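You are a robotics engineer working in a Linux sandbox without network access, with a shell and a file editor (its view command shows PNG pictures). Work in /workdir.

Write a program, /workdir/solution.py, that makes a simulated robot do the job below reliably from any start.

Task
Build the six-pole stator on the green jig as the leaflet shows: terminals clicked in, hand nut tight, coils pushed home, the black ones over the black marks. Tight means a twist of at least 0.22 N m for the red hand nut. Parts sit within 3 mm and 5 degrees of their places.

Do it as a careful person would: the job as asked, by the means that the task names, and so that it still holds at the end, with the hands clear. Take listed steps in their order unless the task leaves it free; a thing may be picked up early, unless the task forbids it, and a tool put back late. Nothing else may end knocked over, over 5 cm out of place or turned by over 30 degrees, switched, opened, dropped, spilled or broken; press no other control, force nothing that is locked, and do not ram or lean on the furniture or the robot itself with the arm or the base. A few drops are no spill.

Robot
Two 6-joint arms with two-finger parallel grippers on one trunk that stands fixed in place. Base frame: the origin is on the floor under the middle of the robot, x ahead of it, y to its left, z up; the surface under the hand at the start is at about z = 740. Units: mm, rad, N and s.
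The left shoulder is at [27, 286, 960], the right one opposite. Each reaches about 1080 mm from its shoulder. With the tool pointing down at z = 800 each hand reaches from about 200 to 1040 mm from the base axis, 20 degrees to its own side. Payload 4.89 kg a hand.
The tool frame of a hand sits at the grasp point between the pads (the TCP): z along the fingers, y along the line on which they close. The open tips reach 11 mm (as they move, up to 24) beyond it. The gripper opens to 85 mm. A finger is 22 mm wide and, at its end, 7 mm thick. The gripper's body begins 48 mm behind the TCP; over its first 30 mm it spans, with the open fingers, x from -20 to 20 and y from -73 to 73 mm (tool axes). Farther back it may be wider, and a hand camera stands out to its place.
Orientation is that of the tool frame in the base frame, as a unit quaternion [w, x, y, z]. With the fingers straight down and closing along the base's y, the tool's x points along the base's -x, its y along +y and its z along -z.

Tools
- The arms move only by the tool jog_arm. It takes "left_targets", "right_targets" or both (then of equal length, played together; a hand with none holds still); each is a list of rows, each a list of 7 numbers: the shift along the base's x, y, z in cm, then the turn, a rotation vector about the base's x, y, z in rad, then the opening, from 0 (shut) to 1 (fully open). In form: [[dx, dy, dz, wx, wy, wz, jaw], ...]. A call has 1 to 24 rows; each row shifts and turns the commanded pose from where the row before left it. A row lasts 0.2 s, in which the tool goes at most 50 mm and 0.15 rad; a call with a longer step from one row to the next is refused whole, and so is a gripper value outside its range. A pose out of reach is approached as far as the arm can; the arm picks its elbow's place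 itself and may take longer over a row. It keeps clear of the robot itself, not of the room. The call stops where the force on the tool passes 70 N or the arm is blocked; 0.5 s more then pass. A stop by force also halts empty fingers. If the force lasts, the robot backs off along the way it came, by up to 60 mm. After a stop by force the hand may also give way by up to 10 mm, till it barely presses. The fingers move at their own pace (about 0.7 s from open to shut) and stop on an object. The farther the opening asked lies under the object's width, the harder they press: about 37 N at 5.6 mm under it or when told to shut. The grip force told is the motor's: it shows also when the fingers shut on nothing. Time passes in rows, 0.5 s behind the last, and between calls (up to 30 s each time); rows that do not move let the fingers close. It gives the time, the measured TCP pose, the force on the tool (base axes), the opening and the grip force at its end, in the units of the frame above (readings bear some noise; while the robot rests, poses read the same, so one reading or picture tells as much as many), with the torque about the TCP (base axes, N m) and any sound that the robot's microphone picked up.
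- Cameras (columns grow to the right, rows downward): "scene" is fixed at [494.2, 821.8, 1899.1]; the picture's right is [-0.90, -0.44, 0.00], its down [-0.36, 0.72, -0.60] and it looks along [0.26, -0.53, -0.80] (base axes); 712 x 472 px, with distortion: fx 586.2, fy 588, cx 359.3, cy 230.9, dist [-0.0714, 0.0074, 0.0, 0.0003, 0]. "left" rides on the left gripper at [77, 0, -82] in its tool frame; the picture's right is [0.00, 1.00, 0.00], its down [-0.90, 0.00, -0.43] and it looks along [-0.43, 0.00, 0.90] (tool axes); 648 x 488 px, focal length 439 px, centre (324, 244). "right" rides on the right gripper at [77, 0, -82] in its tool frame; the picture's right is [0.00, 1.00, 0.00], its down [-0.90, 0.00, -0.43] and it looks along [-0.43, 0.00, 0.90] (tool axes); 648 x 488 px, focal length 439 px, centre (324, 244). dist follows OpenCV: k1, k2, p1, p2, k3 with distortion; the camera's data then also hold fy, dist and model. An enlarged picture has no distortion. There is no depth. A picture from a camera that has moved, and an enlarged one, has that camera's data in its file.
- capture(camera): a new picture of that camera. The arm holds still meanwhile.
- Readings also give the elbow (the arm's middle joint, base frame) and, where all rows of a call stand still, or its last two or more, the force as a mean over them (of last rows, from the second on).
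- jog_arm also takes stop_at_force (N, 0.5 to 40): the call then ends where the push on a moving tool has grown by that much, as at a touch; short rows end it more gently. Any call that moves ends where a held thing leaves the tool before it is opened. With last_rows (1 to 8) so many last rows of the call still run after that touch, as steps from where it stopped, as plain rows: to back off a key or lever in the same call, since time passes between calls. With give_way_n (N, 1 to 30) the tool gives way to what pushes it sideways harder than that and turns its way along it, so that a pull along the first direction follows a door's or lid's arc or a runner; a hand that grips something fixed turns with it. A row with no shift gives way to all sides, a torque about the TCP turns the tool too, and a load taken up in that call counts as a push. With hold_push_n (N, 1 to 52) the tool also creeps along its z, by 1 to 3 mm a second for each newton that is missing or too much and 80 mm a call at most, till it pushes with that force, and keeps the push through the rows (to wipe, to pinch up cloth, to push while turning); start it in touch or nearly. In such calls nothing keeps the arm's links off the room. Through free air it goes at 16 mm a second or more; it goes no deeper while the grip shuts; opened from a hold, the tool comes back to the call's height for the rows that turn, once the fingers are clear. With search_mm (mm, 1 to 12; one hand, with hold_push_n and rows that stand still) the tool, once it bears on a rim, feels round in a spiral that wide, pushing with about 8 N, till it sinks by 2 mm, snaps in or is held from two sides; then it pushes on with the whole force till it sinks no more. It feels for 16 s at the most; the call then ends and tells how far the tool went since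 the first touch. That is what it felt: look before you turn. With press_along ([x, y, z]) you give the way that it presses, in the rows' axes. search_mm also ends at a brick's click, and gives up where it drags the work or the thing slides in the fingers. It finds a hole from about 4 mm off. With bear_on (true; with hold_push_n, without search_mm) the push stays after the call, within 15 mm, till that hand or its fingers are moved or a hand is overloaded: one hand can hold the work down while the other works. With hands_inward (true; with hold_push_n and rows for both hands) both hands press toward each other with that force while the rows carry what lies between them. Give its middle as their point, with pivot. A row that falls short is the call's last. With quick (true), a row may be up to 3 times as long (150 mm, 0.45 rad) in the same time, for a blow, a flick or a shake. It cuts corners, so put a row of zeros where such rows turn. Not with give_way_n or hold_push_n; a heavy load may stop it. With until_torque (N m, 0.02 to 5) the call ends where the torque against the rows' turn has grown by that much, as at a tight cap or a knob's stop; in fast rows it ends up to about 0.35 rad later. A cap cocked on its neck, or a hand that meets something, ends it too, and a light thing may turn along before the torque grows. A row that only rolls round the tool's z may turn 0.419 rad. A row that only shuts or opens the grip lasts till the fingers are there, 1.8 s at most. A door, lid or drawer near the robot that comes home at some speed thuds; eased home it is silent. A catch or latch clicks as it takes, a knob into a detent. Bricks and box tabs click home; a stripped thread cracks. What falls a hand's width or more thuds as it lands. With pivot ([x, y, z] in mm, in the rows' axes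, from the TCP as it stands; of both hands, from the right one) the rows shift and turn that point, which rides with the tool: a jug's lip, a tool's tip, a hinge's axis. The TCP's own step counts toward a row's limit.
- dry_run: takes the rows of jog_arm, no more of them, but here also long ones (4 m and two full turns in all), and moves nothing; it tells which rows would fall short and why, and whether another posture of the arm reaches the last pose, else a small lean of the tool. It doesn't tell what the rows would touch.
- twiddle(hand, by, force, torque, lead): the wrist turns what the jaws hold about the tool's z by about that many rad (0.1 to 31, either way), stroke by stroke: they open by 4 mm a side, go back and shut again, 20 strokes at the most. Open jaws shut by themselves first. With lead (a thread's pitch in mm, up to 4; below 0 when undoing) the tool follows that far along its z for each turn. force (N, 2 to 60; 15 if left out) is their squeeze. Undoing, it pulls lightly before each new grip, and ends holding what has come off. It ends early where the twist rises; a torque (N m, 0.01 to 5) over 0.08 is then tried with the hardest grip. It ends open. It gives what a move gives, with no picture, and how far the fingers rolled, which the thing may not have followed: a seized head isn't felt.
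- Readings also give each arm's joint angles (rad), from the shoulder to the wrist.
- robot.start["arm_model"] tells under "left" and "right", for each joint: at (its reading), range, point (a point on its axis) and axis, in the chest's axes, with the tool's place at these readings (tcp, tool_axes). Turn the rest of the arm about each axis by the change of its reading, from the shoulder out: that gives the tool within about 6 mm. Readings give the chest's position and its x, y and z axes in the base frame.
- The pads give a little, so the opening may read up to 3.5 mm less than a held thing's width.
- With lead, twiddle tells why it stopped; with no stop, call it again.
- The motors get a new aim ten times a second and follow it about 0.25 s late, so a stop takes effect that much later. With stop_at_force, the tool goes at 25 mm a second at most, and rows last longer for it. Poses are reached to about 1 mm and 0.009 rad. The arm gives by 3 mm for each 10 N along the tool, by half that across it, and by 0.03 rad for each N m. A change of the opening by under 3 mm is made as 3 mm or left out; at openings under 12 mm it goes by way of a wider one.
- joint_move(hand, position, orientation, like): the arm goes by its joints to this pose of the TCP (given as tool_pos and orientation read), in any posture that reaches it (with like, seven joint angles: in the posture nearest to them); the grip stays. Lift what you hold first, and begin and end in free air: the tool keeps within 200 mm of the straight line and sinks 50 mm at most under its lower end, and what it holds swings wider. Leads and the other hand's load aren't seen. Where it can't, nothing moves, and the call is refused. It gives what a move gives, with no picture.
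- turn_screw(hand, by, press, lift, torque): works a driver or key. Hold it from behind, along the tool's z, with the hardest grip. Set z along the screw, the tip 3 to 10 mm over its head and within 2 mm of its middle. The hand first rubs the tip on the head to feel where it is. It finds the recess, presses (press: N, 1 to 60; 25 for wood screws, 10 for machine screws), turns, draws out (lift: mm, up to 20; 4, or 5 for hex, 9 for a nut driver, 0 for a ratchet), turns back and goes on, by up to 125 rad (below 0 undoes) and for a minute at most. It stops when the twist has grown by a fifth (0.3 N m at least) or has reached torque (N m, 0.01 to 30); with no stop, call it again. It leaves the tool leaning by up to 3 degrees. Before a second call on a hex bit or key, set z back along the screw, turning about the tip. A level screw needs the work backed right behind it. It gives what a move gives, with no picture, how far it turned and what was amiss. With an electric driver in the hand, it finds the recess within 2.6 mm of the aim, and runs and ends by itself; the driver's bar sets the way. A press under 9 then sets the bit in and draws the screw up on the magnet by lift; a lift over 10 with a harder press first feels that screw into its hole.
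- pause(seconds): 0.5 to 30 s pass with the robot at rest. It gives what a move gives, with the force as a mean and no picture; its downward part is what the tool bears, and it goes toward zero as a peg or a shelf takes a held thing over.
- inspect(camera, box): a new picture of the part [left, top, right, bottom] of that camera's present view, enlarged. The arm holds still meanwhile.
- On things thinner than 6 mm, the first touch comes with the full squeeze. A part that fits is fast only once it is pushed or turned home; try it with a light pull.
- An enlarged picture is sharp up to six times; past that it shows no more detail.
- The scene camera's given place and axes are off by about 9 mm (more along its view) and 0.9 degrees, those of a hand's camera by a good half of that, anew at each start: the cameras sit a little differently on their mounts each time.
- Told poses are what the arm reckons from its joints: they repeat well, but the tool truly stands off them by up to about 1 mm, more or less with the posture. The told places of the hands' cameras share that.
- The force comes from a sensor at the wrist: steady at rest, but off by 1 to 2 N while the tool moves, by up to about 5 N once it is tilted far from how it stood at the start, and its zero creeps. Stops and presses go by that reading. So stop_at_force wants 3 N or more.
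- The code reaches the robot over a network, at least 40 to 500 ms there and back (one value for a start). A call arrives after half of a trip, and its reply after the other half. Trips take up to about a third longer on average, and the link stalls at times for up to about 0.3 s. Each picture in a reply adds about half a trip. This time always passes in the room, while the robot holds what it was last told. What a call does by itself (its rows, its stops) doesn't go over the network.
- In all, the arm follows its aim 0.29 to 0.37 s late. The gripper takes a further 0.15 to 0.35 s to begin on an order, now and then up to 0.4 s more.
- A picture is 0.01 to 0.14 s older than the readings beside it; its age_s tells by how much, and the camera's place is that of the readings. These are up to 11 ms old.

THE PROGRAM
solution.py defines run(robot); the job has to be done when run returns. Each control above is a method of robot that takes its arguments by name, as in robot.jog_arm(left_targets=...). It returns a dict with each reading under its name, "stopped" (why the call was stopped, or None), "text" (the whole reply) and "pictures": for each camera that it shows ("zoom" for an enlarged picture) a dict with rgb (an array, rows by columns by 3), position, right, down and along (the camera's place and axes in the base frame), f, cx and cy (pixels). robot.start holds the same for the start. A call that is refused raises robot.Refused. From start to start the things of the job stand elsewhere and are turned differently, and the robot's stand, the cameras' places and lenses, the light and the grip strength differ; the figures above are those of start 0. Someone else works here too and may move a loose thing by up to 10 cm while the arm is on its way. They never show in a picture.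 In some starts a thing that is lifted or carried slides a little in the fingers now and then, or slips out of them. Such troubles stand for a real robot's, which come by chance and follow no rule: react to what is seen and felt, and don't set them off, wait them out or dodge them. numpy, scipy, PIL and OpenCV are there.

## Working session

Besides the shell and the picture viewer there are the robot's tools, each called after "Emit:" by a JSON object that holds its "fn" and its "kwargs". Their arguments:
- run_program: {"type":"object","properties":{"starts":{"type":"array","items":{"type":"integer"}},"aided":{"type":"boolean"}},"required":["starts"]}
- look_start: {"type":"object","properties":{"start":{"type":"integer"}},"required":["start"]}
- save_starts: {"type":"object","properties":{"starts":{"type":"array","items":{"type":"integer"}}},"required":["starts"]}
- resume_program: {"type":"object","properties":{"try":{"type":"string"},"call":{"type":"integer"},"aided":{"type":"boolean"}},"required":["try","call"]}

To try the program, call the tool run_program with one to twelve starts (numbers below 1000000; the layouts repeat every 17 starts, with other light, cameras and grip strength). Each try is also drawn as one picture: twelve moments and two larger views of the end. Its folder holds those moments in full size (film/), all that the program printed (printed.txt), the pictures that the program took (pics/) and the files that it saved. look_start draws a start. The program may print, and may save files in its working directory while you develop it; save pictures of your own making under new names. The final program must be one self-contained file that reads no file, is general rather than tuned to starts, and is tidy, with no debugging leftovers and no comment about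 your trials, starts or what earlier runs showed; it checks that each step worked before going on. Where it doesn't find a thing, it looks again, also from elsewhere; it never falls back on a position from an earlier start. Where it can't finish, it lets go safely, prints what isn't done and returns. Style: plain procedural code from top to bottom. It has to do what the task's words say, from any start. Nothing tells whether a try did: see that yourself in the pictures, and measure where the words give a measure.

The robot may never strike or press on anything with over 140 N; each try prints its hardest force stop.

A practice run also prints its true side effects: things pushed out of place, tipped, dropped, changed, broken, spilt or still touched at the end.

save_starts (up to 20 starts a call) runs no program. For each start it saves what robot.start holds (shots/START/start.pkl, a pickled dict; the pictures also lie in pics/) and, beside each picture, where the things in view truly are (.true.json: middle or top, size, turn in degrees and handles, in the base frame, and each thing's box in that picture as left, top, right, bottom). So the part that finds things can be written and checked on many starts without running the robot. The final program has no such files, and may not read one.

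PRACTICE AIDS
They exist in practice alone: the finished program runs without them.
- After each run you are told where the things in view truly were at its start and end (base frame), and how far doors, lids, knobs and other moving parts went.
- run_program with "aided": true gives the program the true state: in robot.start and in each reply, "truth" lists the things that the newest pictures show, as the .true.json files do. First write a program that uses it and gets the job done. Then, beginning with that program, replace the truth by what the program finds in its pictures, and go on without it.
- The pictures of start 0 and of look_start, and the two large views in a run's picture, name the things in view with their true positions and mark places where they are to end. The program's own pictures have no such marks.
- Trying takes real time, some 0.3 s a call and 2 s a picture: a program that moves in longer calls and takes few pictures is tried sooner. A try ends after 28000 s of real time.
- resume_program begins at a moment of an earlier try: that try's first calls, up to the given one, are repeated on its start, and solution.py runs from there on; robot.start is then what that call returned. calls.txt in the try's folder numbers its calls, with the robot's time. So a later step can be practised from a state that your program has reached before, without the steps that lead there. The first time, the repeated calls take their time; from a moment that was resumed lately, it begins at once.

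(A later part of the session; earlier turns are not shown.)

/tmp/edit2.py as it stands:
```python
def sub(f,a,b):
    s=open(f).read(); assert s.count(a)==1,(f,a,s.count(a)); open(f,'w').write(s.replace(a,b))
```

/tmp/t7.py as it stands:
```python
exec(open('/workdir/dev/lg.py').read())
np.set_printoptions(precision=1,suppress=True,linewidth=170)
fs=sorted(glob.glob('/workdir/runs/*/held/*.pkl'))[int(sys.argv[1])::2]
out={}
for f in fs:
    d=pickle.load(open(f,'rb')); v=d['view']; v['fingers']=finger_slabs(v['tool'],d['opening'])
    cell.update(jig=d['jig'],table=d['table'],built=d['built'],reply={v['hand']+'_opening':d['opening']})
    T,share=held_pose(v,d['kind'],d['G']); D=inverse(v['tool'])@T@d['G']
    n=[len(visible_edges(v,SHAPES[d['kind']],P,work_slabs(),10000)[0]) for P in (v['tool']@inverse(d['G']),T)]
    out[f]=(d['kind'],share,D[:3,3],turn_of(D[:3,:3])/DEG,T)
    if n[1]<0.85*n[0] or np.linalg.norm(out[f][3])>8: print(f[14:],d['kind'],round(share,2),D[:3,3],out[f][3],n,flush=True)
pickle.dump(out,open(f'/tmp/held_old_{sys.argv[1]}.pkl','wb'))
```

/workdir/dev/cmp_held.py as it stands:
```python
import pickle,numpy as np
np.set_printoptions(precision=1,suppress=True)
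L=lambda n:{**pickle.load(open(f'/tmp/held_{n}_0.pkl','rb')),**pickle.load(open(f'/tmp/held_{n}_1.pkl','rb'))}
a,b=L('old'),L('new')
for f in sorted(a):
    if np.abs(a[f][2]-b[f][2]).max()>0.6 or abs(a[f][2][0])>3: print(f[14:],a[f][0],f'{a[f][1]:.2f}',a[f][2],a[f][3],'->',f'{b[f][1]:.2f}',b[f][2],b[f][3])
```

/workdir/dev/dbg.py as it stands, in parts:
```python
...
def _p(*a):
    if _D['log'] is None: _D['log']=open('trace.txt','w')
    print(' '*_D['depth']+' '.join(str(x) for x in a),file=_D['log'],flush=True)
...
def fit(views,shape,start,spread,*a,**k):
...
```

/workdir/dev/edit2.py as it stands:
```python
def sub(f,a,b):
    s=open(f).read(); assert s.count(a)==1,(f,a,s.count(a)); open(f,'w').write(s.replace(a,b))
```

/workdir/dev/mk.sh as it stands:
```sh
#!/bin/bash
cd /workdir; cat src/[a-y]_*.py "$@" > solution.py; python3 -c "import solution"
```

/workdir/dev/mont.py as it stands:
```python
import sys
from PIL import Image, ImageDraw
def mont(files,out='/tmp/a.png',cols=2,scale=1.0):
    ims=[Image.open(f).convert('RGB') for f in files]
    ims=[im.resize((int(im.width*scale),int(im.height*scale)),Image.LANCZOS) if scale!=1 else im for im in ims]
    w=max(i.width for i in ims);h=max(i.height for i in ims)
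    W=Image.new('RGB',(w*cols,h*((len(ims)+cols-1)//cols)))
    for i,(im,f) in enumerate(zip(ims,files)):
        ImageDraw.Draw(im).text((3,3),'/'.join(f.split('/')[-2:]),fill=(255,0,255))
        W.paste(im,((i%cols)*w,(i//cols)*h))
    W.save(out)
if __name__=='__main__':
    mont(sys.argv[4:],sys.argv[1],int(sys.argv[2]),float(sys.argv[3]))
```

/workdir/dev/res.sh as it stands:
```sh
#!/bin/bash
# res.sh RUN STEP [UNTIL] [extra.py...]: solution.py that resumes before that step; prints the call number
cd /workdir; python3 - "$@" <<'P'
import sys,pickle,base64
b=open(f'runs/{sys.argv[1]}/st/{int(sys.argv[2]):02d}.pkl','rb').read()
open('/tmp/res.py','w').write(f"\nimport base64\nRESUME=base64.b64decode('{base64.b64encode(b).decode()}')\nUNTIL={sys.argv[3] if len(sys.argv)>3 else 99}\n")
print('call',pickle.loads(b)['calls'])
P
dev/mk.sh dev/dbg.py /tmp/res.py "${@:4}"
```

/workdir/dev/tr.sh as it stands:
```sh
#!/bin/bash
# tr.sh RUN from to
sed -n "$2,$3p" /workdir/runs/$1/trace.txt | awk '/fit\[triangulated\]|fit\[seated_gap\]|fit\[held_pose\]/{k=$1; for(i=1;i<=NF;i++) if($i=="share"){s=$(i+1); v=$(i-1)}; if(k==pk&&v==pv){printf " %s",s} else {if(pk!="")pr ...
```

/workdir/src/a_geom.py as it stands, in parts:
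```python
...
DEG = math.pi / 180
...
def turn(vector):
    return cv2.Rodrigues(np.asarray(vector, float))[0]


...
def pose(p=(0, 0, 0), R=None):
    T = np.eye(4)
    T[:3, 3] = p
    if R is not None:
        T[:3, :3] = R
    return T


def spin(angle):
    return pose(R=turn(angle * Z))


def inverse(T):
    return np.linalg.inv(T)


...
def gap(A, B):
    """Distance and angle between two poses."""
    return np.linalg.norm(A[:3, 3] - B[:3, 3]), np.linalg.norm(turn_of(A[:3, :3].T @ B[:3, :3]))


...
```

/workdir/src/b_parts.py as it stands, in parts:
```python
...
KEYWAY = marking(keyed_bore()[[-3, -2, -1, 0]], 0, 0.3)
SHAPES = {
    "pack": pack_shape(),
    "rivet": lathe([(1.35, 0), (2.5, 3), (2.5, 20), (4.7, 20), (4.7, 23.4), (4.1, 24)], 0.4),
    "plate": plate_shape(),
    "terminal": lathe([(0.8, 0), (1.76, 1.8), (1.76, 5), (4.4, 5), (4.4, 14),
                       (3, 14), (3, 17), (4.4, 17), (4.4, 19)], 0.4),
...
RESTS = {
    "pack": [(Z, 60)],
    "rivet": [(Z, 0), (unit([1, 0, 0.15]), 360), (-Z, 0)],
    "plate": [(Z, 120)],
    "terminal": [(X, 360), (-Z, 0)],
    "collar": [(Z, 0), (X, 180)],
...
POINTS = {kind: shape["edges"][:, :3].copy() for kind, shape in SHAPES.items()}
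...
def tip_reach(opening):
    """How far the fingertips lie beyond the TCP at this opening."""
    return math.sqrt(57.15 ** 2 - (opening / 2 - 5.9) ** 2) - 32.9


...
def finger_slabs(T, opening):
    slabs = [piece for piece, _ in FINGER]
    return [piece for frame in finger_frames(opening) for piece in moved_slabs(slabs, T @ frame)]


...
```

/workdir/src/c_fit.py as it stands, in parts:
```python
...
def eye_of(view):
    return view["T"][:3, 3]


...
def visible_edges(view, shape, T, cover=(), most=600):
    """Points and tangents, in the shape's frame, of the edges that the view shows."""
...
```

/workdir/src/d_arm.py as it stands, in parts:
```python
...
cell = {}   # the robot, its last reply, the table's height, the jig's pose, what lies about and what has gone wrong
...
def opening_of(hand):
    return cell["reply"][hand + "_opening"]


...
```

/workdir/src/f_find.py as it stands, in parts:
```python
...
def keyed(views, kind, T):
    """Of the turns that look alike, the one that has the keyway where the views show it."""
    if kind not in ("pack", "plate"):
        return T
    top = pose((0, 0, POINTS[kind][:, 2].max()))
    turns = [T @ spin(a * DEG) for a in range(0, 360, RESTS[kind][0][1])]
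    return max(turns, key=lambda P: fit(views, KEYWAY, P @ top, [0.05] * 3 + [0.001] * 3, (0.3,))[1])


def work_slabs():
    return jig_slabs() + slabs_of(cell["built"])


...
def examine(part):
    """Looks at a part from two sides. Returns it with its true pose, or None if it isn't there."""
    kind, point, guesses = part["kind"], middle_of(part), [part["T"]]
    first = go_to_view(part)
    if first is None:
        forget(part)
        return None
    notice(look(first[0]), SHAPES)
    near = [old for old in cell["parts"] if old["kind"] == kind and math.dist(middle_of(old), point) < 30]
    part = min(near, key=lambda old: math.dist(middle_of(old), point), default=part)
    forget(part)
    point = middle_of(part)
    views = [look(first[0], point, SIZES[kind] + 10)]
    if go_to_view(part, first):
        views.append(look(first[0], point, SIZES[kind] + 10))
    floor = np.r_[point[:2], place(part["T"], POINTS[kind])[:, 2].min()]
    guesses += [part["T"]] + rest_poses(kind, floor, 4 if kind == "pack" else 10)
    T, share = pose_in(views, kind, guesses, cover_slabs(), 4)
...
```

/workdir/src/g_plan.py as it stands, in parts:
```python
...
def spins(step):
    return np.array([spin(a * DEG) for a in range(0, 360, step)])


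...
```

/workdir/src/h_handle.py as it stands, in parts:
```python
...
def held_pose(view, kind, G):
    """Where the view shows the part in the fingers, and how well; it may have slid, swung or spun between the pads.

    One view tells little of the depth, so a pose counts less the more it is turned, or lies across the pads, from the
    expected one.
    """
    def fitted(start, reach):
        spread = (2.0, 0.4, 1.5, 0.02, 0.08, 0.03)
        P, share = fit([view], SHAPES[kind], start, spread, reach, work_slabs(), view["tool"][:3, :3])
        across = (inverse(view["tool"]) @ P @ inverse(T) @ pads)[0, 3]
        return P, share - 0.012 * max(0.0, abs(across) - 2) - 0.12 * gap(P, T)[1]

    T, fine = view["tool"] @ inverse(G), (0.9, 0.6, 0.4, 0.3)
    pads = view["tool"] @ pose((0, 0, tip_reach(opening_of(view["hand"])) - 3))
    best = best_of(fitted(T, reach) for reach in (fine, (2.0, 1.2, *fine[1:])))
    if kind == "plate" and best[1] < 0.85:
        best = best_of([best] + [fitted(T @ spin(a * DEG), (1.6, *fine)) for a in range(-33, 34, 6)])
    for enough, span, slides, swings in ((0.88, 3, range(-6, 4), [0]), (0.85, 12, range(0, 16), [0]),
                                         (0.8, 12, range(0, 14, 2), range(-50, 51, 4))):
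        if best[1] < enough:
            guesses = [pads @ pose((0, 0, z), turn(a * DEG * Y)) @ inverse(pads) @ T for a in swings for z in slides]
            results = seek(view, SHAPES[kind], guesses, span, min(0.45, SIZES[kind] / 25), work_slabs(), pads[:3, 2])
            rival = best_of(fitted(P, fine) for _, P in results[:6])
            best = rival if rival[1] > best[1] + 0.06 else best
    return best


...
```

```bash
cd /workdir; python3 - <<'EOF'
exec(open('/workdir/dev/edit2.py').read())
sub('src/h_handle.py','''    One view tells little of the depth, so a pose counts less the more it is turned, or lies across the pads, from the
    expected one.
    """
    def fitted(start, reach):''','''    One view tells little of the depth, so a pose counts less the more it is turned, or lies across the pads, from the
    expected one, and if it accounts for far fewer edges.
    """
    def edge_count(P):
        return len(visible_edges(view, SHAPES[kind], P, work_slabs())[0]) + 1

    def fitted(start, reach):''')
sub('src/h_handle.py','''        across = (inverse(view["tool"]) @ P @ inverse(T) @ pads)[0, 3]
''','''        share *= min(1.0, 1.25 * edge_count(P) / edge_count(T))
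        across = (inverse(view["tool"]) @ P @ inverse(T) @ pads)[0, 3]
''')
EOF
sed -i 's/held_old/held_new/' /tmp/t7.py; export OMP_NUM_THREADS=1 OPENBLAS_NUM_THREADS=1; (timeout 570 python3 /tmp/t7.py 0 > /tmp/h0.txt & timeout 570 python3 /tmp/t7.py 1 > /tmp/h1.txt; wait); sort /tmp/h0.txt /tmp/h1.txt; python3 dev/cmp_held.py | cut -c1-150
```

```text
017_start12/held/236.pkl copper coil 0.93 [ 3.4  0.2 11.9] [ 1.5 -9.1 -0.3] [394, 480]
017_start9/held/136.pkl terminal 0.86 [-0.3  0.   0. ] [-0.   0.6 -0. ] [108, 84]
019_start7/held/016.pkl black coil 0.88 [ 2.2 -0.4 -0. ] [-0.8 10.4 -0.1] [390, 518]
044_start75/held/039.pkl pack 0.75 [ 2.9 -0.2  0.1] [ -0.5 -10.8  -0. ] [894, 832]
044_start75/held/041.pkl pack 0.69 [ 2.9 -0.2  0. ] [ -0.4 -10.7  -0. ] [894, 833]
017_start12/held/236.pkl copper coil 0.93 [ 3.4  0.2 11.9] [ 1.5 -9.1 -0.3] -> 0.93 [ 3.4  0.2 11.9] [ 1.5 -9.1 -0.3]Traceback (most recent call last):
  File "/workdir/dev/cmp_held.py", line 6, in <module>
    if np.abs(a[f][2]-b[f][2]).max()>0.6 or abs(a[f][2][0])>3: print(f[14:],a[f][0],f'{a[f][1]:.2f}',a[f][2],a[f][3],'->',f'{b[f][1]:.2f}',b[f][2],b[f][3])
                      ~^^^
KeyError: '/workdir/runs/033_start34/held/040.pkl'
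```

```bash
cd /workdir; ls -la /tmp/held_new_* ; grep -n "held_" /tmp/t7.py | tail -1
```

```text
-rw-r--r-- 1 agent agent 114548 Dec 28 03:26 /tmp/held_new_0.pkl
-rw-r--r-- 1 agent agent 114542 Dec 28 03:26 /tmp/held_new_1.pkl
12:pickle.dump(out,open(f'/tmp/held_new_{sys.argv[1]}.pkl','wb'))
```

```bash
cd /workdir; python3 - <<'EOF'
exec(open('/workdir/dev/edit2.py').read())
sub('src/h_handle.py','''1.25 * edge_count(P) / edge_count(T))''','''edge_count(P) / fewest)''')
sub('src/h_handle.py','''    pads = view["tool"] @ pose((0, 0, tip_reach(opening_of(view["hand"])) - 3))
''','''    pads, fewest = view["tool"] @ pose((0, 0, tip_reach(opening_of(view["hand"])) - 3)), 0.8 * edge_count(T)
''')
EOF
sed -i "s#^    d=pickle.load(open(f,'rb')); v=#    d=pickle.load(open(f,'rb'))\n    if d['kind']!='terminal' and hash(f)%4 and '04' not in f[14:17]: continue\n    v=#" /tmp/t7.py; sed -i 's/for f in sorted(a):/for f in sorted(b):/' dev/cmp_held.py;  export OMP_NUM_THREADS=1 OPENBLAS_NUM_THREADS=1; (python3 /tmp/t7.py 0 > /tmp/h0.txt & python3 /tmp/t7.py 1 > /tmp/h1.txt; wait); python3 dev/cmp_held.py | cut -c1-150
```

```text
034_start45/held/205.pkl copper coil 0.79 [-3.5 -0.6 13.9] [0.1 1.  0.2] -> 0.79 [-3.5 -0.6 13.9] [0.1 1.  0.2]
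046_start93/held/138.pkl terminal 0.84 [ 9.1 -0.1  9. ] [ -0.1 -40.7  -0.1] -> 0.75 [-0.4 -0.   0.4] [-0.3  0.4 -0. ]
```

```bash
cd /workdir; dev/tr.sh 044_start75 46 216 200 | grep -v "fit\[held_pose" | head -70; python3 dev/mont.py /tmp/m.png 3 0.66 runs/044_start75/ov/03[6-9].jpg runs/044_start75/ov/04[0-1].jpg
```

```text
   #69 left {} pos[820.3, 356.3, 809.7] F[-0.2, -0.2, 0.4] open 54.4 g0.0 stop=stopped in row 8 (left hand): the held thing left the tool
   #70 pause right {'seconds': 1.0} pos[428.9, -480.2, 1010.4] F[-0.4, -0.3, -0.1] open 85.1 g0.1  
  < line_up None cpu0
 < slide_in False cpu0
 > search pack [821.6  356.42 789.91] t=182.4 call=70
  > examine <pack [822.3 437.8 757.1] up[ 0. -0.  1.] s0.43 rise0.00> t=197.8 call=76
   fit[triangulated] v35 0.84 0.84
  < examine <pack [823.4 438.  753.4] up[-0.19  0.07  0.98] s1.00 rise-0.43> cpu6
 < search <pack [823.4 438.  753.4] up[-0.19  0.07  0.98] s1.00 rise-0.43> cpu11
 < best_move (<left w64.6 o77.6 c0.8 tilt12 tool[825. 441. 768.] G[ 0.   0.  17.6]>, <left w64.6 o77.6 c0.4 tilt0 tool[821. 200. 800.] G[ 0.   0.  17.6]>) cpu0
 > pick_up <pack [823.4 438.  753.4] up[-0.19  0.07  0.98] s1.00 rise-0.43> <left w64.6 o77.6 c0.8 tilt12 tool[825. 441. 768.] G[ 0.   0.  17.6]> t=208.4 call=81
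  #84 left {'sf': 5.0} pos[824.2, 441.6, 767.5] F[0.1, -0.1, 0.5] open 78.5 g0.1  
  #85 left {} pos[824.2, 441.8, 767.7] F[0.3, 0.6, 0.7] open 64.8 g30.3  
  #86 left {'sf': 15.0} pos[823.8, 441.4, 797.2] F[0.4, 0.4, -0.8] open 64.8 g30.0  
 < pick_up True cpu0
    held v37 pack 0.71 slid [ 0.1 -0.2 -0.1] [-0.6  0.4  0. ]
   < true_grip [ 0.24  0.07 17.51] r[ 90.  155.9  -1. ] cpu1
   #89 left {'sf': 6.0} pos[820.1, 199.3, 822.1] F[0.0, 0.2, -0.8] open 64.8 g30.4  
   held v38 pack 0.76 slid [ 0.  -0.  -0.1] [-0.  0. -0.]
   fit[seat_in] jig v38 share 0.86 moved [-0.22  0.06 -0.24] [-0.   0.   0.1]
  < line_up [821.01 199.63 798.  ] r[-173.4  -46.6    0.8] cpu3
  #91 left {'sf': 8.0} pos[820.3, 200.6, 813.8] F[0.3, 0.2, -0.1] open 64.8 g30.4 stop=stopped in row 13 (left hand): the force on the tool changed by as much as was asked
    held v39 pack 0.75 slid [ 2.9 -0.2  0.1] [ -0.5 -10.8  -0. ]
   < true_grip [ 1.65 -2.4  17.11] r[ -85.2 -147.4   -7.4] cpu2
   #95 left {'sf': 6.0} pos[818.1, 198.0, 821.4] F[-0.8, 0.2, -1.7] open 64.8 g29.9  
   held v40 pack 0.69 slid [ 0.1 -0.  -0.2] [ 0.   0.2 -0. ]
   fit[seat_in] jig v40 share 0.81 moved [-0.17 -0.13 -0.16] [-0. -0.  0.]
  < line_up [818.59 198.04 797.6 ] r[-170.2  -45.6  -15.6] cpu3
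  #97 left {'sf': 8.0} pos[816.5, 197.7, 814.8] F[-0.3, 0.1, 0.2] open 64.8 g30.2 stop=stopped in row 12 (left hand): the force on the tool changed by as much as was asked
    held v41 pack 0.69 slid [ 2.9 -0.2  0. ] [ -0.4 -10.7  -0. ]
   < true_grip [ 1.62 -2.41 17.1 ] r[ -85.2 -147.6   -7.4] cpu2
   #101 left {'sf': 6.0} pos[818.5, 198.5, 820.7] F[-0.1, 0.1, -1.0] open 64.8 g30.0  
   held v42 pack 0.72 slid [ 0.1 -0.  -0.1] [ 0.   0.2 -0. ]
   fit[seat_in] jig v42 share 0.81 moved [-0.09 -0.18 -0.33] [-0.  0.  0.]
  < line_up [818.66 198.01 797.44] r[-170.3  -45.6  -15.4] cpu4
  #103 left {'sf': 8.0} pos[817.8, 198.1, 815.6] F[-0.1, 0.1, 0.1] open 64.8 g30.1 stop=stopped in row 10 (left hand): the force on the tool changed by as much as was asked
 < slide_in False cpu10
 #105 left {} pos[679.3, 81.0, 816.7] F[-0.4, 0.3, 0.0] open 54.4 g0.1 stop=stopped in row 18 (left hand): the held thing left the tool
 #106 pause right {'seconds': 1.0} pos[428.8, -480.2, 1010.4] F[-0.2, 0.1, -0.2] open 85.1 g0.0  
 > search pack [681.61  81.25 796.65] t=281.9 call=106
```

View /tmp/m.png

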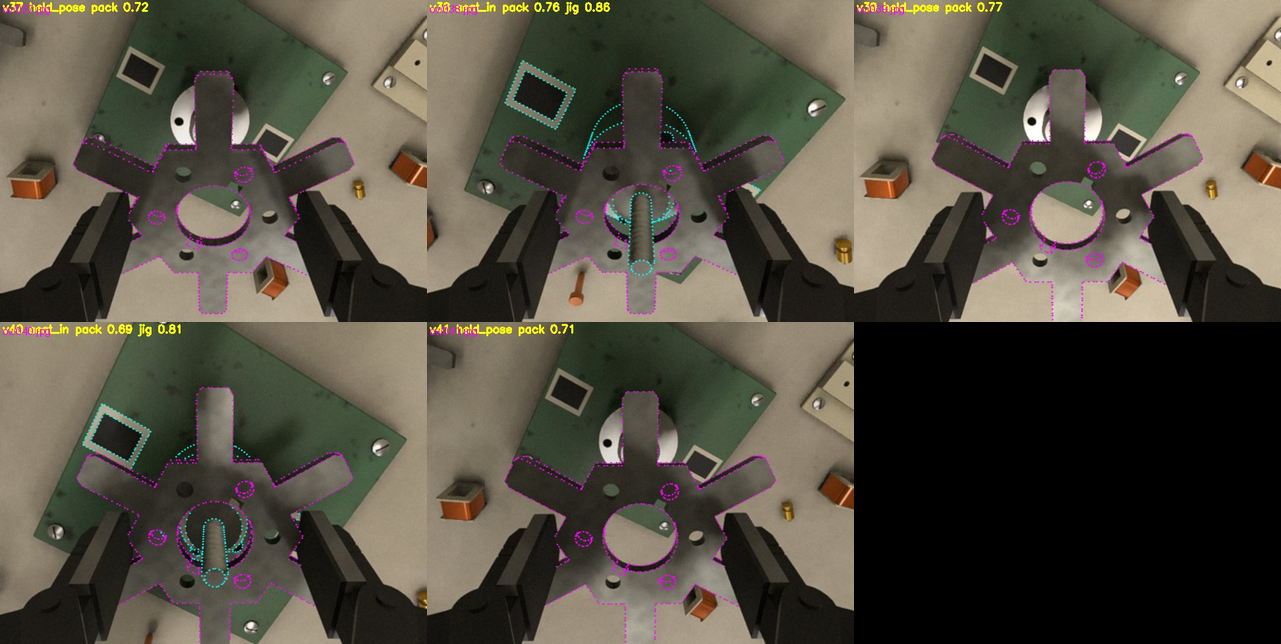

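```bash
cd /workdir; cat src/b_parts.py | sed -n 1,135p; python3 dev/mont.py /tmp/m.png 2 1 runs/044_start75/ov/03[45].jpg
```

```text
# ----------------------------------------------------------------------------
# The parts, the jig and the gripper. In the jig's frame the origin lies on the
# seat of the first pack, the black marks along x and the key along -y.
# ----------------------------------------------------------------------------

PACK_HEIGHT, PLATE_HEIGHT, COLLAR_HEIGHT, NUT_HEIGHT = 4.6, 6.0, 20.0, 21.0
STACK_TOP = 3 * PACK_HEIGHT
PLATE_TOP = STACK_TOP + PLATE_HEIGHT
COLLAR_TOP = PLATE_TOP + COLLAR_HEIGHT
JIG_HEIGHT, JIG_BASE, MANDREL_TOP, STUD_TOP = 40.0, -28.0, 19.7, 53.6
PEDESTAL_HEIGHT = 14.0
RIVET_HOLES = [21.2 * heading(a * DEG) for a in (90, 210, 330)]
TERMINAL_HOLES = [21.3 * heading(a * DEG) for a in (30, 150, 270)]


def keyed_bore():
    a = np.linspace(-80 * DEG, 260 * DEG, 46)
    return np.vstack([13.9 * np.c_[np.cos(a), np.sin(a)], [[-2.45, -16.7], [2.45, -16.7]]])


def rounded(half_width, half_height, radius):
    return np.array([[sx * (half_width - radius) + radius * math.cos(a),
                      sy * (half_height - radius) + radius * math.sin(a)]
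                     for k, (sx, sy) in enumerate([(1, 1), (-1, 1), (-1, -1), (1, -1)])
                     for a in (np.linspace(0, 90, 5) + 90 * k) * DEG])


def sixfold(sector):
    return np.vstack([turned(sector, k * 60 * DEG) for k in range(6)])


def pack_shape():
    pole = [[28, -6], [50.5, -6], [53, -4.5], [53, 4.5], [50.5, 6], [28, 6], [28, 16.17]]
    return prism(sixfold(pole), 0, PACK_HEIGHT, [keyed_bore()] + [circle(3.0, at) for at in RIVET_HOLES])


def plate_shape():
    holes = [keyed_bore()] + [circle(5.2, at) for at in RIVET_HOLES] + [circle(2.0, at) for at in TERMINAL_HOLES]
    return prism(circle(27.5), 0, PLATE_HEIGHT, holes, 0.7)


def nut_shape(radius=18.5, flute_at=21.4, flute=6.4):
    lobe = 30 * DEG - math.acos((radius ** 2 + flute_at ** 2 - flute ** 2) / (2 * radius * flute_at))
    half = math.acos((flute ** 2 + flute_at ** 2 - radius ** 2) / (2 * flute * flute_at))
    sector = [radius * heading(a) for a in np.linspace(-lobe, lobe, 5)]
    sector += [flute_at * heading(30 * DEG) - flute * heading(30 * DEG + a) for a in np.linspace(half, -half, 9)[1:-1]]
    return joined(prism(sixfold(np.array(sector)[:, :2]), 7, NUT_HEIGHT, [circle(4.35)], 0.7),
                  prism(circle(10.0), 0, 7, [circle(3.6)], 0.7))


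def coil_shape():
    """The window runs along x; the flanges' long sides stand along z."""
    flange, winding, window = rounded(13.45, 14.5, 2.0), rounded(12.4, 13.6, 4.7), [rectangle(-7.35, 7.35, -8.45, 8.45)]
    core = dict(edges=skin([(winding, -8.4), (winding, 8.4)], (1, -1), 0.7), slabs=[slab(winding, -8.4, 8.4)])
    return moved(joined(prism(flange, -10, -8.4, window, 0.7), prism(flange, 8.4, 10, window, 0.7), core),
                 pose(R=np.array([Y, Z, X]).T))


def jig_shape():
    marks = [marking(side * outline, JIG_BASE + 0.3) for side in (1, -1)
             for outline in (rectangle(43.77, 71.58, -12.12, 12.12), rectangle(46.7, 68.66, -8.4, 8.4))]
    holes = [marking(circle(3.2, at), 0) for at in RIVET_HOLES]
    base = bulk(rectangle(-75, 75, -75, 75), -JIG_HEIGHT, JIG_BASE)
    return joined(base, *marks, *holes, lathe([(26.87, JIG_BASE + 0.3), (26.87, 0)]),
                  lathe([(13.6, 0), (13.6, 16.95), (11.2, MANDREL_TOP)]), prism(rectangle(-2, 2, -16.2, -13), 0, 15.4),
                  lathe([(3.95, MANDREL_TOP), (3.95, 51.6), (3.0, STUD_TOP)]))


def leaflet_shape():
    """The origin lies on the table under the middle of the leaflet's foot; it leans toward x."""
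    prints = [rectangle(86.5, 155.5, 10, 78.5), np.array([[-15.5, 11], [8.5, 65], [-59.5, 84], [-87.5, 29.5]])]
    sheet = joined(*[marking(outline, 0, 3.0) for outline in prints + [rectangle(-210, 210, 0, 297)]])
    sheet["slabs"] = [slab(rectangle(-210, 210, 0, 297), -150, -0.5)]
    return moved(sheet, pose((0, 0, 5), turn(-90 * DEG * Z) @ turn(60 * DEG * X)))


def rack_shape():
    screws = [bulk(circle(5, (x, y)), 5, 7.5) for x in (-20, 20) for y in (-41, 41)]
    return joined(prism(rectangle(-28, 28, -49, 49), 0, 5), prism(rectangle(-11, 11, -49, 49), 5, 12.5), *screws,
                  *[marking(circle(2.6, (0, y)), 12.5) for y in (-36, 0, 36)])


JIG, LEAFLET, RACK = jig_shape(), leaflet_shape(), rack_shape()
PEDESTAL = lathe([(22, 0), (22, PEDESTAL_HEIGHT), (12, PEDESTAL_HEIGHT), (12, 19), (5, 19), (5, 22)])
WALL = bulk(rectangle(0, 100, -700, 700), 0, 800)
MARKS = [slab(side * rectangle(44, 71, -12, 12), JIG_BASE, JIG_BASE + 0.2) for side in (1, -1)]
KEYWAY = marking(keyed_bore()[[-3, -2, -1, 0]], 0, 0.3)
SHAPES = {
    "pack": pack_shape(),
    "rivet": lathe([(1.35, 0), (2.5, 3), (2.5, 20), (4.7, 20), (4.7, 23.4), (4.1, 24)], 0.4),
    "plate": plate_shape(),
    "terminal": lathe([(0.8, 0), (1.76, 1.8), (1.76, 5), (4.4, 5), (4.4, 14),
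                       (3, 14), (3, 17), (4.4, 17), (4.4, 19)], 0.4),
    "collar": prism(circle(16.0), 0, COLLAR_HEIGHT, [circle(4.75)], 0.7),
    "nut": nut_shape(),
    "black coil": coil_shape(),
    "copper coil": coil_shape(),
}

# How each part can lie: its direction that points up, and the turn after which it looks the same.
COIL_RESTS = [(Z, 180), (Y, 180), (X, 180)]
RESTS = {
    "pack": [(Z, 60)],
    "rivet": [(Z, 0), (unit([1, 0, 0.15]), 360), (-Z, 0)],
    "plate": [(Z, 120)],
    "terminal": [(X, 360), (-Z, 0)],
    "collar": [(Z, 0), (X, 180)],
    "nut": [(Z, 60), (-Z, 60), (Y, 360)],
    "black coil": COIL_RESTS,
    "copper coil": COIL_RESTS,
}
POINTS = {kind: shape["edges"][:, :3].copy() for kind, shape in SHAPES.items()}
MIDDLES = {kind: (points.min(0) + points.max(0)) / 2 for kind, points in POINTS.items()}
SIZES = {kind: np.linalg.norm(points - MIDDLES[kind], axis=1).max() for kind, points in POINTS.items()}
SPACINGS = {kind: (len(body_points(shape["slabs"], 1.0)) / 600) ** (1 / 3) for kind, shape in SHAPES.items()}
BODIES = {kind: body_points(shape["slabs"], SPACINGS[kind]) for kind, shape in SHAPES.items()}


def resting(kind, up, yaw=0.0, at=(0, 0, 0)):
    """The pose of a part that lies with this side up, its middle over a point of a level surface."""
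    T = spin(yaw) @ pose(R=turn_between(up, Z))
    return shifted(T, at - np.r_[place(T, MIDDLES[kind])[:2], (POINTS[kind] @ T[2, :3]).min()])


def slabs_of(parts):
    return [piece for part in parts for piece in moved_slabs(SHAPES[part["kind"]]["slabs"], part["T"])]


def block(x0, x1, y0, y1, z0, z1, spacing):
    """A box as a slab and as points on its faces."""
    axes = [np.linspace(a, b, math.ceil((b - a) / spacing) + 1) for a, b in ((x0, x1), (y0, y1), (z0, z1))]
    points = np.stack(np.meshgrid(*axes), -1).reshape(-1, 3)
    on_face = np.any(np.isclose(points, (x0, y0, z0)) | np.isclose(points, (x1, y1, z1)), axis=1)
```

View /tmp/m.png

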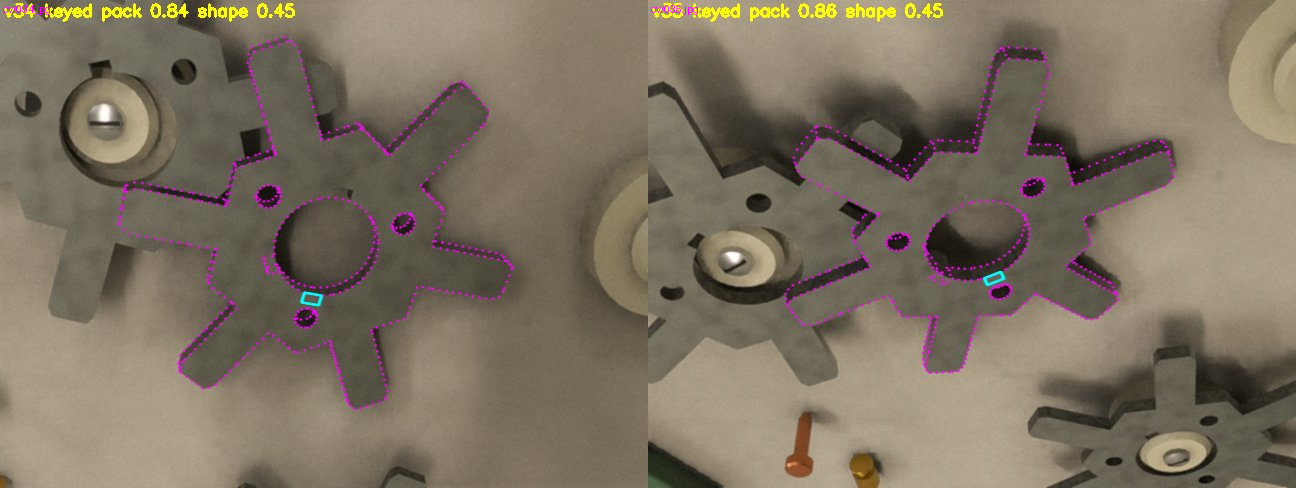

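```bash
cd /workdir; cat > /tmp/t8.py <<'EOF'
exec(open('/workdir/dev/lg.py').read())
np.set_printoptions(precision=2,suppress=True,linewidth=170)
old={**pickle.load(open('/tmp/held_old_0.pkl','rb')),**pickle.load(open('/tmp/held_old_1.pkl','rb'))}
res={'pack':[],'plate':[]}
for f,(kind,share,_,_,T) in sorted(old.items()):
    if kind not in res: continue
    d=pickle.load(open(f,'rb')); v=d['view']; v['fingers']=finger_slabs(v['tool'],d['opening'])
    cell.update(jig=d['jig'],table=d['table'],built=d['built'],reply={v['hand']+'_opening':d['opening']})
    top = pose((0, 0, POINTS[kind][:, 2].max()))
    if (T[:3,2]@(eye_of(v)-T[:3,3]))<0: top=pose((0,0,0),turn(math.pi*Y))
    turns = [T @ spin(a * DEG) for a in range(0, 360, RESTS[kind][0][1])]
    k=np.array([fit([v], KEYWAY, P @ top, [0.05] * 3 + [0.001] * 3, (0.3,),work_slabs())[1] for P in turns])
    w=np.array([fit([v], SHAPES[kind], P, [0.05] * 3 + [0.001] * 3, (0.3,),work_slabs())[1] for P in turns])
    res[kind].append((k[0]-k[1:].max(),(k+3*w)[0]-(k+3*w)[1:].max()))
    if min(res[kind][-1])<0.1: print(f[14:],kind,k,w)
for kind,r in res.items(): print(kind,len(r),np.percentile(r,[2,10,50],axis=0).T)
EOF
python3 /tmp/t8.py
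```

```text
044_start75/held/037.pkl pack [0.46 0.5  0.31 0.69 0.38 0.31] [0.72 0.85 0.71 0.9  0.73 0.86]
044_start75/held/038.pkl pack [0.48 0.44 0.38 0.71 0.19 0.29] [0.76 0.89 0.75 0.92 0.77 0.9 ]
044_start75/held/039.pkl pack [0.37 0.44 0.1  0.63 0.37 0.17] [0.77 0.91 0.77 0.94 0.77 0.91]
044_start75/held/040.pkl pack [0.37 0.36 0.38 0.65 0.13 0.15] [0.69 0.87 0.7  0.88 0.71 0.86]
044_start75/held/041.pkl pack [0.4  0.42 0.04 0.63 0.25 0.15] [0.71 0.87 0.72 0.91 0.73 0.88]
044_start75/held/042.pkl pack [0.33 0.31 0.35 0.69 0.35 0.29] [0.72 0.88 0.73 0.9  0.73 0.89]
044_start75/held/088.pkl pack [0.5  0.35 0.37 0.42 0.46 0.29] [0.87 0.69 0.86 0.71 0.84 0.71]
pack 154 [[-0.23  0.21  0.33]
 [-0.78  0.31  0.46]]
plate 76 [[0.29 0.35 0.42]
 [0.39 0.45 0.54]]
```

```bash
cd /workdir; python3 - <<'EOF'
exec(open('/workdir/dev/edit2.py').read())
sub('src/f_find.py','''    """Of the turns that look alike, the one that has the keyway where the views show it."""
    if kind not in ("pack", "plate"):
        return T
    top = pose((0, 0, POINTS[kind][:, 2].max()))
    turns = [T @ spin(a * DEG) for a in range(0, 360, RESTS[kind][0][1])]
    return max(turns, key=lambda P: fit(views, KEYWAY, P @ top, [0.05] * 3 + [0.001] * 3, (0.3,))[1])
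''','''    """Of the turns that look alike, the one that has the keyway and the holes where the views show them."""
    def share(shape, P):
        return fit(views, shape, P, [0.05] * 3 + [0.001] * 3, (0.3,), work_slabs())[1]

    top = pose((0, 0, POINTS[kind][:, 2].max()))
    turns = spins(RESTS[kind][0][1]) if kind in ("pack", "plate") else []
    return max([T @ S for S in turns], key=lambda P: share(KEYWAY, P @ top) + 3 * share(SHAPES[kind], P), default=T)
''')
sub('src/i_build.py','''            return None
        G = inverse(T) @ view["tool"]
''','''            return None
        T = keyed([view], kind, T)
        G = inverse(T) @ view["tool"]
''')
EOF
grep -n "def spins" -A4 src/*.py; cat src/g_plan.py
```

```text
src/g_plan.py:38:def spins(step):
src/g_plan.py-39-    return np.array([spin(a * DEG) for a in range(0, 360, step)])
src/g_plan.py-40-
src/g_plan.py-41-
src/g_plan.py-42-ALL_ROUND, SLIGHT, SIDEWAYS = range(0, 360, 15), (0, 15, -15, 30, -30), range(45, 316, 15)


# ----------------------------------------------------------------------------
# Choosing how to hold a part. A grip is the tool's pose in the part's frame.
# ----------------------------------------------------------------------------

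def grips(uses, point, width, axes, approaches, asides, depths, cost=0.0):
    """Grips that close along the axes. Approach 0 comes from above; the tips pass the point by a depth."""
    family = []
    for axis in axes:
        for angle in approaches:
            along = turn(angle * DEG * axis) @ (-Z if abs(axis[2]) < 0.5 else -X)
            across = np.cross(axis, along)
            for aside in asides:
                for rank, depth in enumerate(depths):
                    tcp = point + aside * across + (depth - tip_reach(width - 2)) * along
                    family.append(dict(uses=uses, G=pose(tcp, np.array([across, axis, along]).T), width=width,
                                       cost=cost + abs(aside) / 8 + rank / 2))
    return family


def corner_grips(points, width, axis, up, depth, cost):
    """Slanted grips that pinch a low thing at these points with the pads' lowest corners."""
    family = []
    angles = (10, -10, 25, -25, 40, -40, 50, -50, 58, -58, 65, -65)
    for point, side, angle in itertools.product(points, (1, -1), angles):
        along = turn(angle * DEG * axis) @ -up
        across = np.cross(side * axis, along)
        tcp = point - depth * up + 11 * np.sign(across @ up) * across - tip_reach(width - 2) * along
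        family.append(dict(uses="shift", G=pose(tcp, np.array([across, side * axis, along]).T), width=width, cost=cost))
    return family


def headings(first, step):
    return [heading(a * DEG) for a in range(first, 360, step)]


def spins(step):
    return np.array([spin(a * DEG) for a in range(0, 360, step)])


ALL_ROUND, SLIGHT, SIDEWAYS = range(0, 360, 15), (0, 15, -15, 30, -30), range(45, 316, 15)
RIVET_UP = RESTS["rivet"][1][0]
COIL_GRIPS = (grips("build shift", 0 * Z, 26.9, [Y], SLIGHT, [0], [4, -2])
              + grips("shift", 0 * Z, 26.9, [Y], ALL_ROUND, [0, 8, -8, 15, -15], [2, -5], 0.5)
              + grips("shift", 0 * Z, 20.0, [X], ALL_ROUND, [0, 8, -8, 16, -16], [2, -3, -7], 0.5)
              + grips("shift", 0 * Z, 29.0, [Z], ALL_ROUND, [0, 8, -8, 15, -15], [2, -4], 1.0))
GRIPS = {
    "pack": (grips("build shift", 2.3 * Z, 64.6, headings(30, 60), [0], [0], [3.0])
             + grips("build shift", 2.3 * Z, 64.6, headings(30, 60), [0], [0], [1.6], 2.0)
             + [grip for pole in headings(0, 60)
                for grip in corner_grips([2.3 * Z + 42 * pole], 12.0, np.cross(Z, pole), Z, 2.5, 3.0)]),
    "rivet": (grips("build shift", 22 * Z, 9.4, [Y], (*SLIGHT, 45, -45), [0, 5, -5], [3.5, 2.5])
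              + grips("take", 22 * Z, 9.4, [Y], [0], [0], [3.5])
              + grips("give", 12 * Z, 5.0, [Y], (81.5, -81.5), [7, -7], [2.6, 2.0])
              + grips("shift", 9 * Z, 5.0, [Y], (81.5, -81.5), [0, 6, -6], [2.2], 1.0)
              + grips("shift", 22 * Z, 9.4, [Y], (81.5, -81.5), [0, 8, -8], [3.5], 1.0)
              + grips("shift", 12 * Z, 24.0, [Z, -Z], (0, 15, 30), [0, 7, -7], [2.0], 2.5)
              + corner_grips([6 * Z, 14 * Z], 5.0, Y, RIVET_UP, 2.0, 1.5)
              + corner_grips([22 * Z], 9.4, Y, RIVET_UP, 3.7, 1.5)),
    "plate": (grips("build shift", 3 * Z, 55.0, headings(0, 15), [0], [0], [2.2])
              + grips("shift", 3 * Z, 55.0, headings(0, 30), SLIGHT[1:], [7, -7], [1.2], 1.0)
              + corner_grips([3 * Z], 55.0, X, Z, 2.0, 2.0)),
    "terminal": (grips("build take", 15 * Z, 8.8, [Y], [0], [0], [4.0])
                 + grips("give", -1.8 * Z, 8.8, [Y], (90, -90), [0], [3.6, 2.8])
                 + grips("shift", 12 * Z, 8.8, [Y], SIDEWAYS, [0, 8, -8, 14, -14], [3.6, 2.4])
                 + grips("shift", 9.5 * Z, 19.0, [Z, -Z], (0, 15, 30), [0, 7.5, -7.5], [3.0, 2.0], 1.5)
                 + corner_grips([7 * Z, 12 * Z, 17 * Z], 8.8, Y, X, 3.5, 1.0)
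                 + corner_grips([9.5 * Z], 19.0, Z, X, 3.5, 2.0)),
    "collar": (grips("build shift", 14 * Z, 32.0, [Y], SLIGHT, [0], [4, 1])
               + grips("shift", 10 * Z, 32.0, [Y], ALL_ROUND, [0, 8, -8], [4, 1], 0.5)),
    "nut": (grips("build shift", 14 * Z, 35.4, [heading(30 * DEG)], [0], [0], [4, 1])
            + grips("shift", 14 * Z, 35.4, [heading(30 * DEG)], ALL_ROUND, [0, 5, -5], [5, 2], 0.5)
            + grips("shift", 14 * Z, 37.0, [X], ALL_ROUND, [0, 5, -5], [5, 2], 0.5)
            + grips("shift", 14 * Z, 14.0, [Z, -Z], (0, 15, 30, 45), [0, 5, -5], [-11.5], 1.5)),
    "black coil": COIL_GRIPS,
    "copper coil": COIL_GRIPS,
}

# The turns that leave a part as it was.
HALF_TURNS = np.array([np.eye(4)] + [pose(R=turn(math.pi * axis)) for axis in (X, Y, Z)])
SYMMETRIES = {"pack": spins(360), "rivet": spins(15), "plate": spins(360), "terminal": spins(15), "collar": spins(15),
              "nut": spins(60), "black coil": HALF_TURNS, "copper coil": HALF_TURNS}

# The sides up, best first, with which a part may be set down to be gripped anew.
SET_DOWN = {"pack": [Z], "rivet": [RIVET_UP], "plate": [Z], "terminal": [X], "collar": [Z, X], "nut": [Z, Y, -Z],
            "black coil": [Z, Y, X], "copper coil": [Z, Y, X]}
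HOVER = 30.0


def grips_for(kind, use):
    return sorted((grip for grip in GRIPS[kind] if use in grip["uses"]), key=lambda grip: grip["cost"])


def surroundings(part=None, care=2.0):
    """The slabs of what is fixed or built, those of the other loose parts, and how far to keep from the latter."""
    return cell["fixtures"] + slabs_of(cell["built"]), slabs_of([old for old in cell["parts"] if old is not part]), care


def room_among(around, points):
    """By how much the points keep clear of the surroundings; zero or less if they don't."""
    fixed, loose, care = around
    room = clearance(fixed, points, 6.0) - 0.5 if points[:, 2].min() > cell["table"] + 0.4 else 0.0
    return room and min(room, clearance(loose, points, 8.0) - care)


def swept(points, back):
    """The points at several places on the way back, and on the way up from there."""
    shifts = (0.15 * back, 0.35 * back, 0.65 * back, back, back + 20 * Z, back + 45 * Z)
    return np.vstack([points + by for by in shifts])


def comes_free(points, back):
    """Whether a part with these points can be drawn back this way without catching on the work."""
    return clearance(work_slabs(), swept(points, back), 1.0) > min(-1.0, clearance(work_slabs(), points) - 0.5)


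def access(kind, grip, T, around, taking):
    """An opening and a way back with which the gripper gets to and from a part at this pose, and their cost; or None.

    The way is straight up. To take a part, it may also run along the tool or level, away from the jig.
    """
    tool, width, body = T @ grip["G"], grip["width"], place(T, POINTS[kind][::4])
    outward = unit((place(T, MIDDLES[kind]) - cell["jig"][:3, 3]) * [1, 1, 0])
    backs = [HOVER * Z] + [-45 * tool[:3, 2], 35 * outward + 3 * Z] * taking
    shut_room = room_among(around, place(tool, gripper_points(width - 2)))
    for opening, narrow in ((min(FULL_OPENING, width + 13), 0.0), (width + 6, 0.7)) if shut_room > 0 else ():
        wide = place(tool, gripper_points(opening))
        for rank, back in enumerate(backs) if room_among(around, wide) > 0 else ():
            points = np.vstack([wide, swept(wide, back)])
            room = min(shut_room, room_among(around, points))
            if (room > 0 and clearance(SHAPES[kind]["slabs"], place(inverse(T), points), 1.0) > 0.3
                    and (not taking or comes_free(body, back))):
                return dict(opening=opening, back=back, cost=max(0.0, 3 - room) / 3 + narrow + 0.3 * rank)
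    return None


def suits(kind, grip):
    """Whether the fingers, as they close, meet the part at the grip's width and not before."""
    if "suits" not in grip:
        gaps = [clearance(SHAPES[kind]["slabs"], place(grip["G"], gripper_points(grip["width"] + by)), 1.0)
                for by in (1, -3)]
        grip["suits"] = gaps[0] > -0.3 and gaps[1] < 0.3
    return grip["suits"]


def tried_in_vain(tools):
    """For each of the tool's poses, how often one much like it has failed in this step."""
    places, axes = tools[..., :3, 3], tools[..., :3, 1]
    return sum((np.linalg.norm(places - T[:3, 3], axis=-1) < 6) & (np.abs(axes @ T[:3, 1]) > 0.95)
               for T in cell["failed"])


def best_hold(hand, kind, grip, poses, around, most, taking=False, bound=99.0):
    """The hand's best hold, by this grip, on a part at one of these poses, leaning under most degrees; or None."""
    tools = poses @ grip["G"]
    tilt = np.arccos(np.clip(-tools[:, 2, 2], -1, 1)) / DEG
    stretch, roll, _ = posture(hand, tools)
    failures = tried_in_vain(tools)
    costs = tilt / 15 + np.abs(roll) / 6 + np.maximum(stretch - 0.95, 0) * 25 + 3 * failures
    possible = reachable(hand, tools, 0.985 if taking else 0.972, ROLL_LIMIT - 0.1)
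    possible &= (tilt < most) & (failures * taking < 3)
    best = None
    for k in np.argsort(costs):
        if costs[k] > (best["cost"] if best else bound) - 0.2:
            break
        hold = possible[k] and access(kind, grip, poses[k], around, taking)
        if hold and (best is None or hold["cost"] + costs[k] < best["cost"]):
            best = dict(hold, hand=hand, kind=kind, grip=grip, T=poses[k], cost=hold["cost"] + costs[k])
    return best


def best_move(part, use, targets, around):
    """The best pair of holds that takes the part from where it is to one of the target poses, or None."""
    kind, most, best, least = part["kind"], 50 if use == "build" else 67, None, 99.0
    for grip, hand in itertools.product(grips_for(kind, use), HANDS):
        cost = grip["cost"] + 0.4 * (hand != "left")
        if cost < least and suits(kind, grip):
            start = best_hold(hand, kind, grip, part["T"] @ SYMMETRIES[kind], around, most, True, least - cost)
            end = start and best_hold(hand, kind, grip, targets, around, most, False, least - cost - start["cost"])
            if end and cost + start["cost"] + end["cost"] < least:
                best, least = (start, end), cost + start["cost"] + end["cost"]
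    return best


def release_poses(step):
    return cell["jig"] @ step["seat"] @ pose(step["way"] * step["release"]) @ SYMMETRIES[step["kind"]]


def meeting_pose(giver, give, take):
    """Where a part is held for the handover: ahead of the robot, with both tools leaning down toward it."""
    a, b = give["G"][:3, 2], take["G"][:3, 2]
    up, leftward = -unit(a + b), unit(a - b) * (1 if giver == "right" else -1)
    return pose((cell["jig"][0, 3] - 170, 0, cell["table"] + 75), np.array([np.cross(leftward, up), leftward, up]))


def best_handover(part, targets, around):
    """Holds for one hand to pick the part up, and for the other to take it over and to seat it; or None."""
    kind, poses, options = part["kind"], part["T"] @ SYMMETRIES[part["kind"]], []
    for giver in HANDS:
        for take in grips_for(kind, "take"):
            end = best_hold(other(giver), kind, take, targets, around, 10)
            for give in grips_for(kind, "give") if end else ():
                start = suits(kind, give) and best_hold(giver, kind, give, poses, around, 25, True)
                meeting = meeting_pose(giver, give, take)
                for turned_take in (take["G"], spin(math.pi) @ take["G"]) if start else ():
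                    if reachable(giver, meeting @ give["G"]) and reachable(other(giver), meeting @ turned_take):
                        camera_below = (meeting @ turned_take)[2, 0] < 0
                        cost = give["cost"] + start["cost"] + end["cost"] + 2 * camera_below + (giver == "left")
                        options.append((cost, start, dict(T=meeting, grip=dict(take, G=turned_take)), end))
    return min(options, key=lambda option: option[0])[1:] if options else None


def free_spot(part):
    """A clear spot of the table, before the jig, that both hands reach."""
    fixed, loose, _ = surroundings(part)
    spots = [beside_jig(x, y) for x in (-150, -180, -210) for y in range(-240, 121, 30)]
    spots = [spot for spot in spots if all(reachable(hand, pose(spot + 20 * Z, DOWN), 0.93) for hand in HANDS)]
    return max(spots, key=lambda spot: clearance(fixed + loose, spot[None] + 8 * Z, 85.0) - 0.05 * abs(spot[1]))


def set_down_poses(kind, up, spot):
    return np.concatenate([resting(kind, up, a * DEG, spot + 0.8 * Z) @ SYMMETRIES[kind] for a in range(0, 360, 30)])


def best_shift(part, around, sides):
    """Holds that set the part down at a free spot, with the first of these sides up that can be; or None."""
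    kind, spot = part["kind"], free_spot(part)
    for up in sides:
        holds = best_move(part, "shift", set_down_poses(kind, up, spot), around)
        if holds:
            return holds
    return None


def pushing_pose(points, way, R, opening):
    """The pose, turned thus, that has the shut fingertips, or one of the open ones, low and just behind the points."""
    tips = gripper_points(opening)
    tips = tips[(tips[:, 2] > tip_reach(opening) - 16) & (tips[:, 1] > -20)] @ R.T
    rise = points[:, 2].min() + 2.0 - tips[:, 2].min()
    low = tips[tips[:, 2] + rise < max(points[:, 2].mean() + 2, points[:, 2].min() + 5)]
    shift = (points.mean(0) - low.mean(0)) * [1, 1, 0] + rise * Z
    return pose(shift + way * ((points @ way).min() - ((low + shift) @ way).max() - 2), R)


def pushing_turns():
    """The tool's tilt in degrees and its turn, for each way in which it may be held to push."""
    leans = [(0, toward) for toward in range(0, 90, 15)]
    leans += itertools.product((10, 22, 35, 47, 55, 63, 69), range(0, 360, 30))
    return [(tilt, turn(toward * DEG * Z) @ turn(tilt * DEG * Y) @ DOWN @ turn(roll * DEG * Z))
            for tilt, toward in leans for roll in range(0, 360, 90)]


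def handiness(points, walls):
    """How good a place this is for a part with these points: in the open, and within easy reach."""
    stretch = min(posture(hand, pose(points.mean(0) + 20 * Z, DOWN))[0] for hand in HANDS)
    return clearance(walls, swept(points, HOVER * Z), 25.0) / 4 - 60 * max(0.0, stretch - 0.95)


def pushes(part, way, around):
    """Each push this way that has room and would move the part; those that bring it to a handy place cost least."""
    points = place(part["T"], BODIES[part["kind"]])
    walls = [piece for piece in around[0] if top_of(piece) > points[:, 2].min() + 3]
    touch, outward = min(-1.0, clearance(walls, points) - 0.5), np.cross(way, Z)
    outward *= np.sign(outward @ (points.mean(0) - cell["jig"][:3, 3]))
    lengths = list(itertools.takewhile(lambda d: clearance(walls, points + way * (d - 2) + Z, 1.0) > touch,
                                       range(0, 45, 4)))
    gains = {length: handiness(points + way * (length - 2), walls) for length in lengths}
    for (tilt, R), opening in itertools.product(pushing_turns(), (0.0, FULL_OPENING)) if len(lengths) > 3 else ():
        behind = pushing_pose(points, way, R, opening)
        for T in (behind, shifted(behind, 4 * outward), shifted(behind, 8 * outward)):
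            body = place(T, gripper_points(opening))
            length = max(itertools.takewhile(lambda d: room_among(around, body + d * way) > 0.3, lengths), default=0)
            if length >= 12:
                met = hidden(finger_slabs(shifted(T, length * way), opening), points, points.mean(0) + 1e4 * way).mean()
                cost = tilt / 15 + opening / 100 - gains[length] - length / 20 - 5 * met + 3 * tried_in_vain(T)
                if met > 0.2:
                    yield dict(T=T, push=length * way, opening=opening, back=-45 * T[:3, 2], cost=cost)


def best_nudge(part):
    """How to push a part that can't be gripped where it lies; or None."""
    around = surroundings(part, 0.0)
    options = [push for way in headings(0, 15) for push in pushes(part, way, around)]
    for push in sorted(options, key=lambda push: push["cost"]):
        T, back = push["T"], push["back"]
        hands = [hand for hand in HANDS if reachable(hand, np.array([T, shifted(T, push["push"])])).all()]
        body = place(T, gripper_points(push["opening"]))
        if (hands and all(room_among(around, swept(body + by, back)) > 0 for by in (0, push["push"]))
                and clearance(slabs_of([part]), np.vstack([body, swept(body, back)]), 1.0) > 0.3):
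            return dict(push, hand=hands[0])
    return None


def plan(part, step):
    """What to do with the part ("build", "shift" or "nudge") and how; or None twice."""
    targets = release_poses(step)
    for around in (surroundings(part), surroundings(part, -3.0)):
        holds = best_move(part, "build", targets, around) or best_handover(part, targets, around)
        if holds:
            return "build", holds
        holds = best_shift(part, around, SET_DOWN[part["kind"]])
        if holds:
            return "shift", holds
    push = best_nudge(part)
    return push and "nudge", push
```

```bash
cd /workdir; cat > dev/x_key.py <<'EOF'

_keyed=keyed; _K=[60,180,240,120,300,120,240]
def keyed(views,kind,T):
    R=_keyed(views,kind,T)
    if kind in('pack','plate'):
        if len(views)==2 and _K:
            a=_K.pop(0); a=a if kind=='pack' else 120; _p('! wrong key',a); return R@spin(a*DEG)
        if len(views)==1: _p('! keyed in hand',round(gap(R,T)[1]/DEG))
    return R
EOF
dev/res.sh 046_start90 0 8 dev/x_key.py
```

```text
call 51
```

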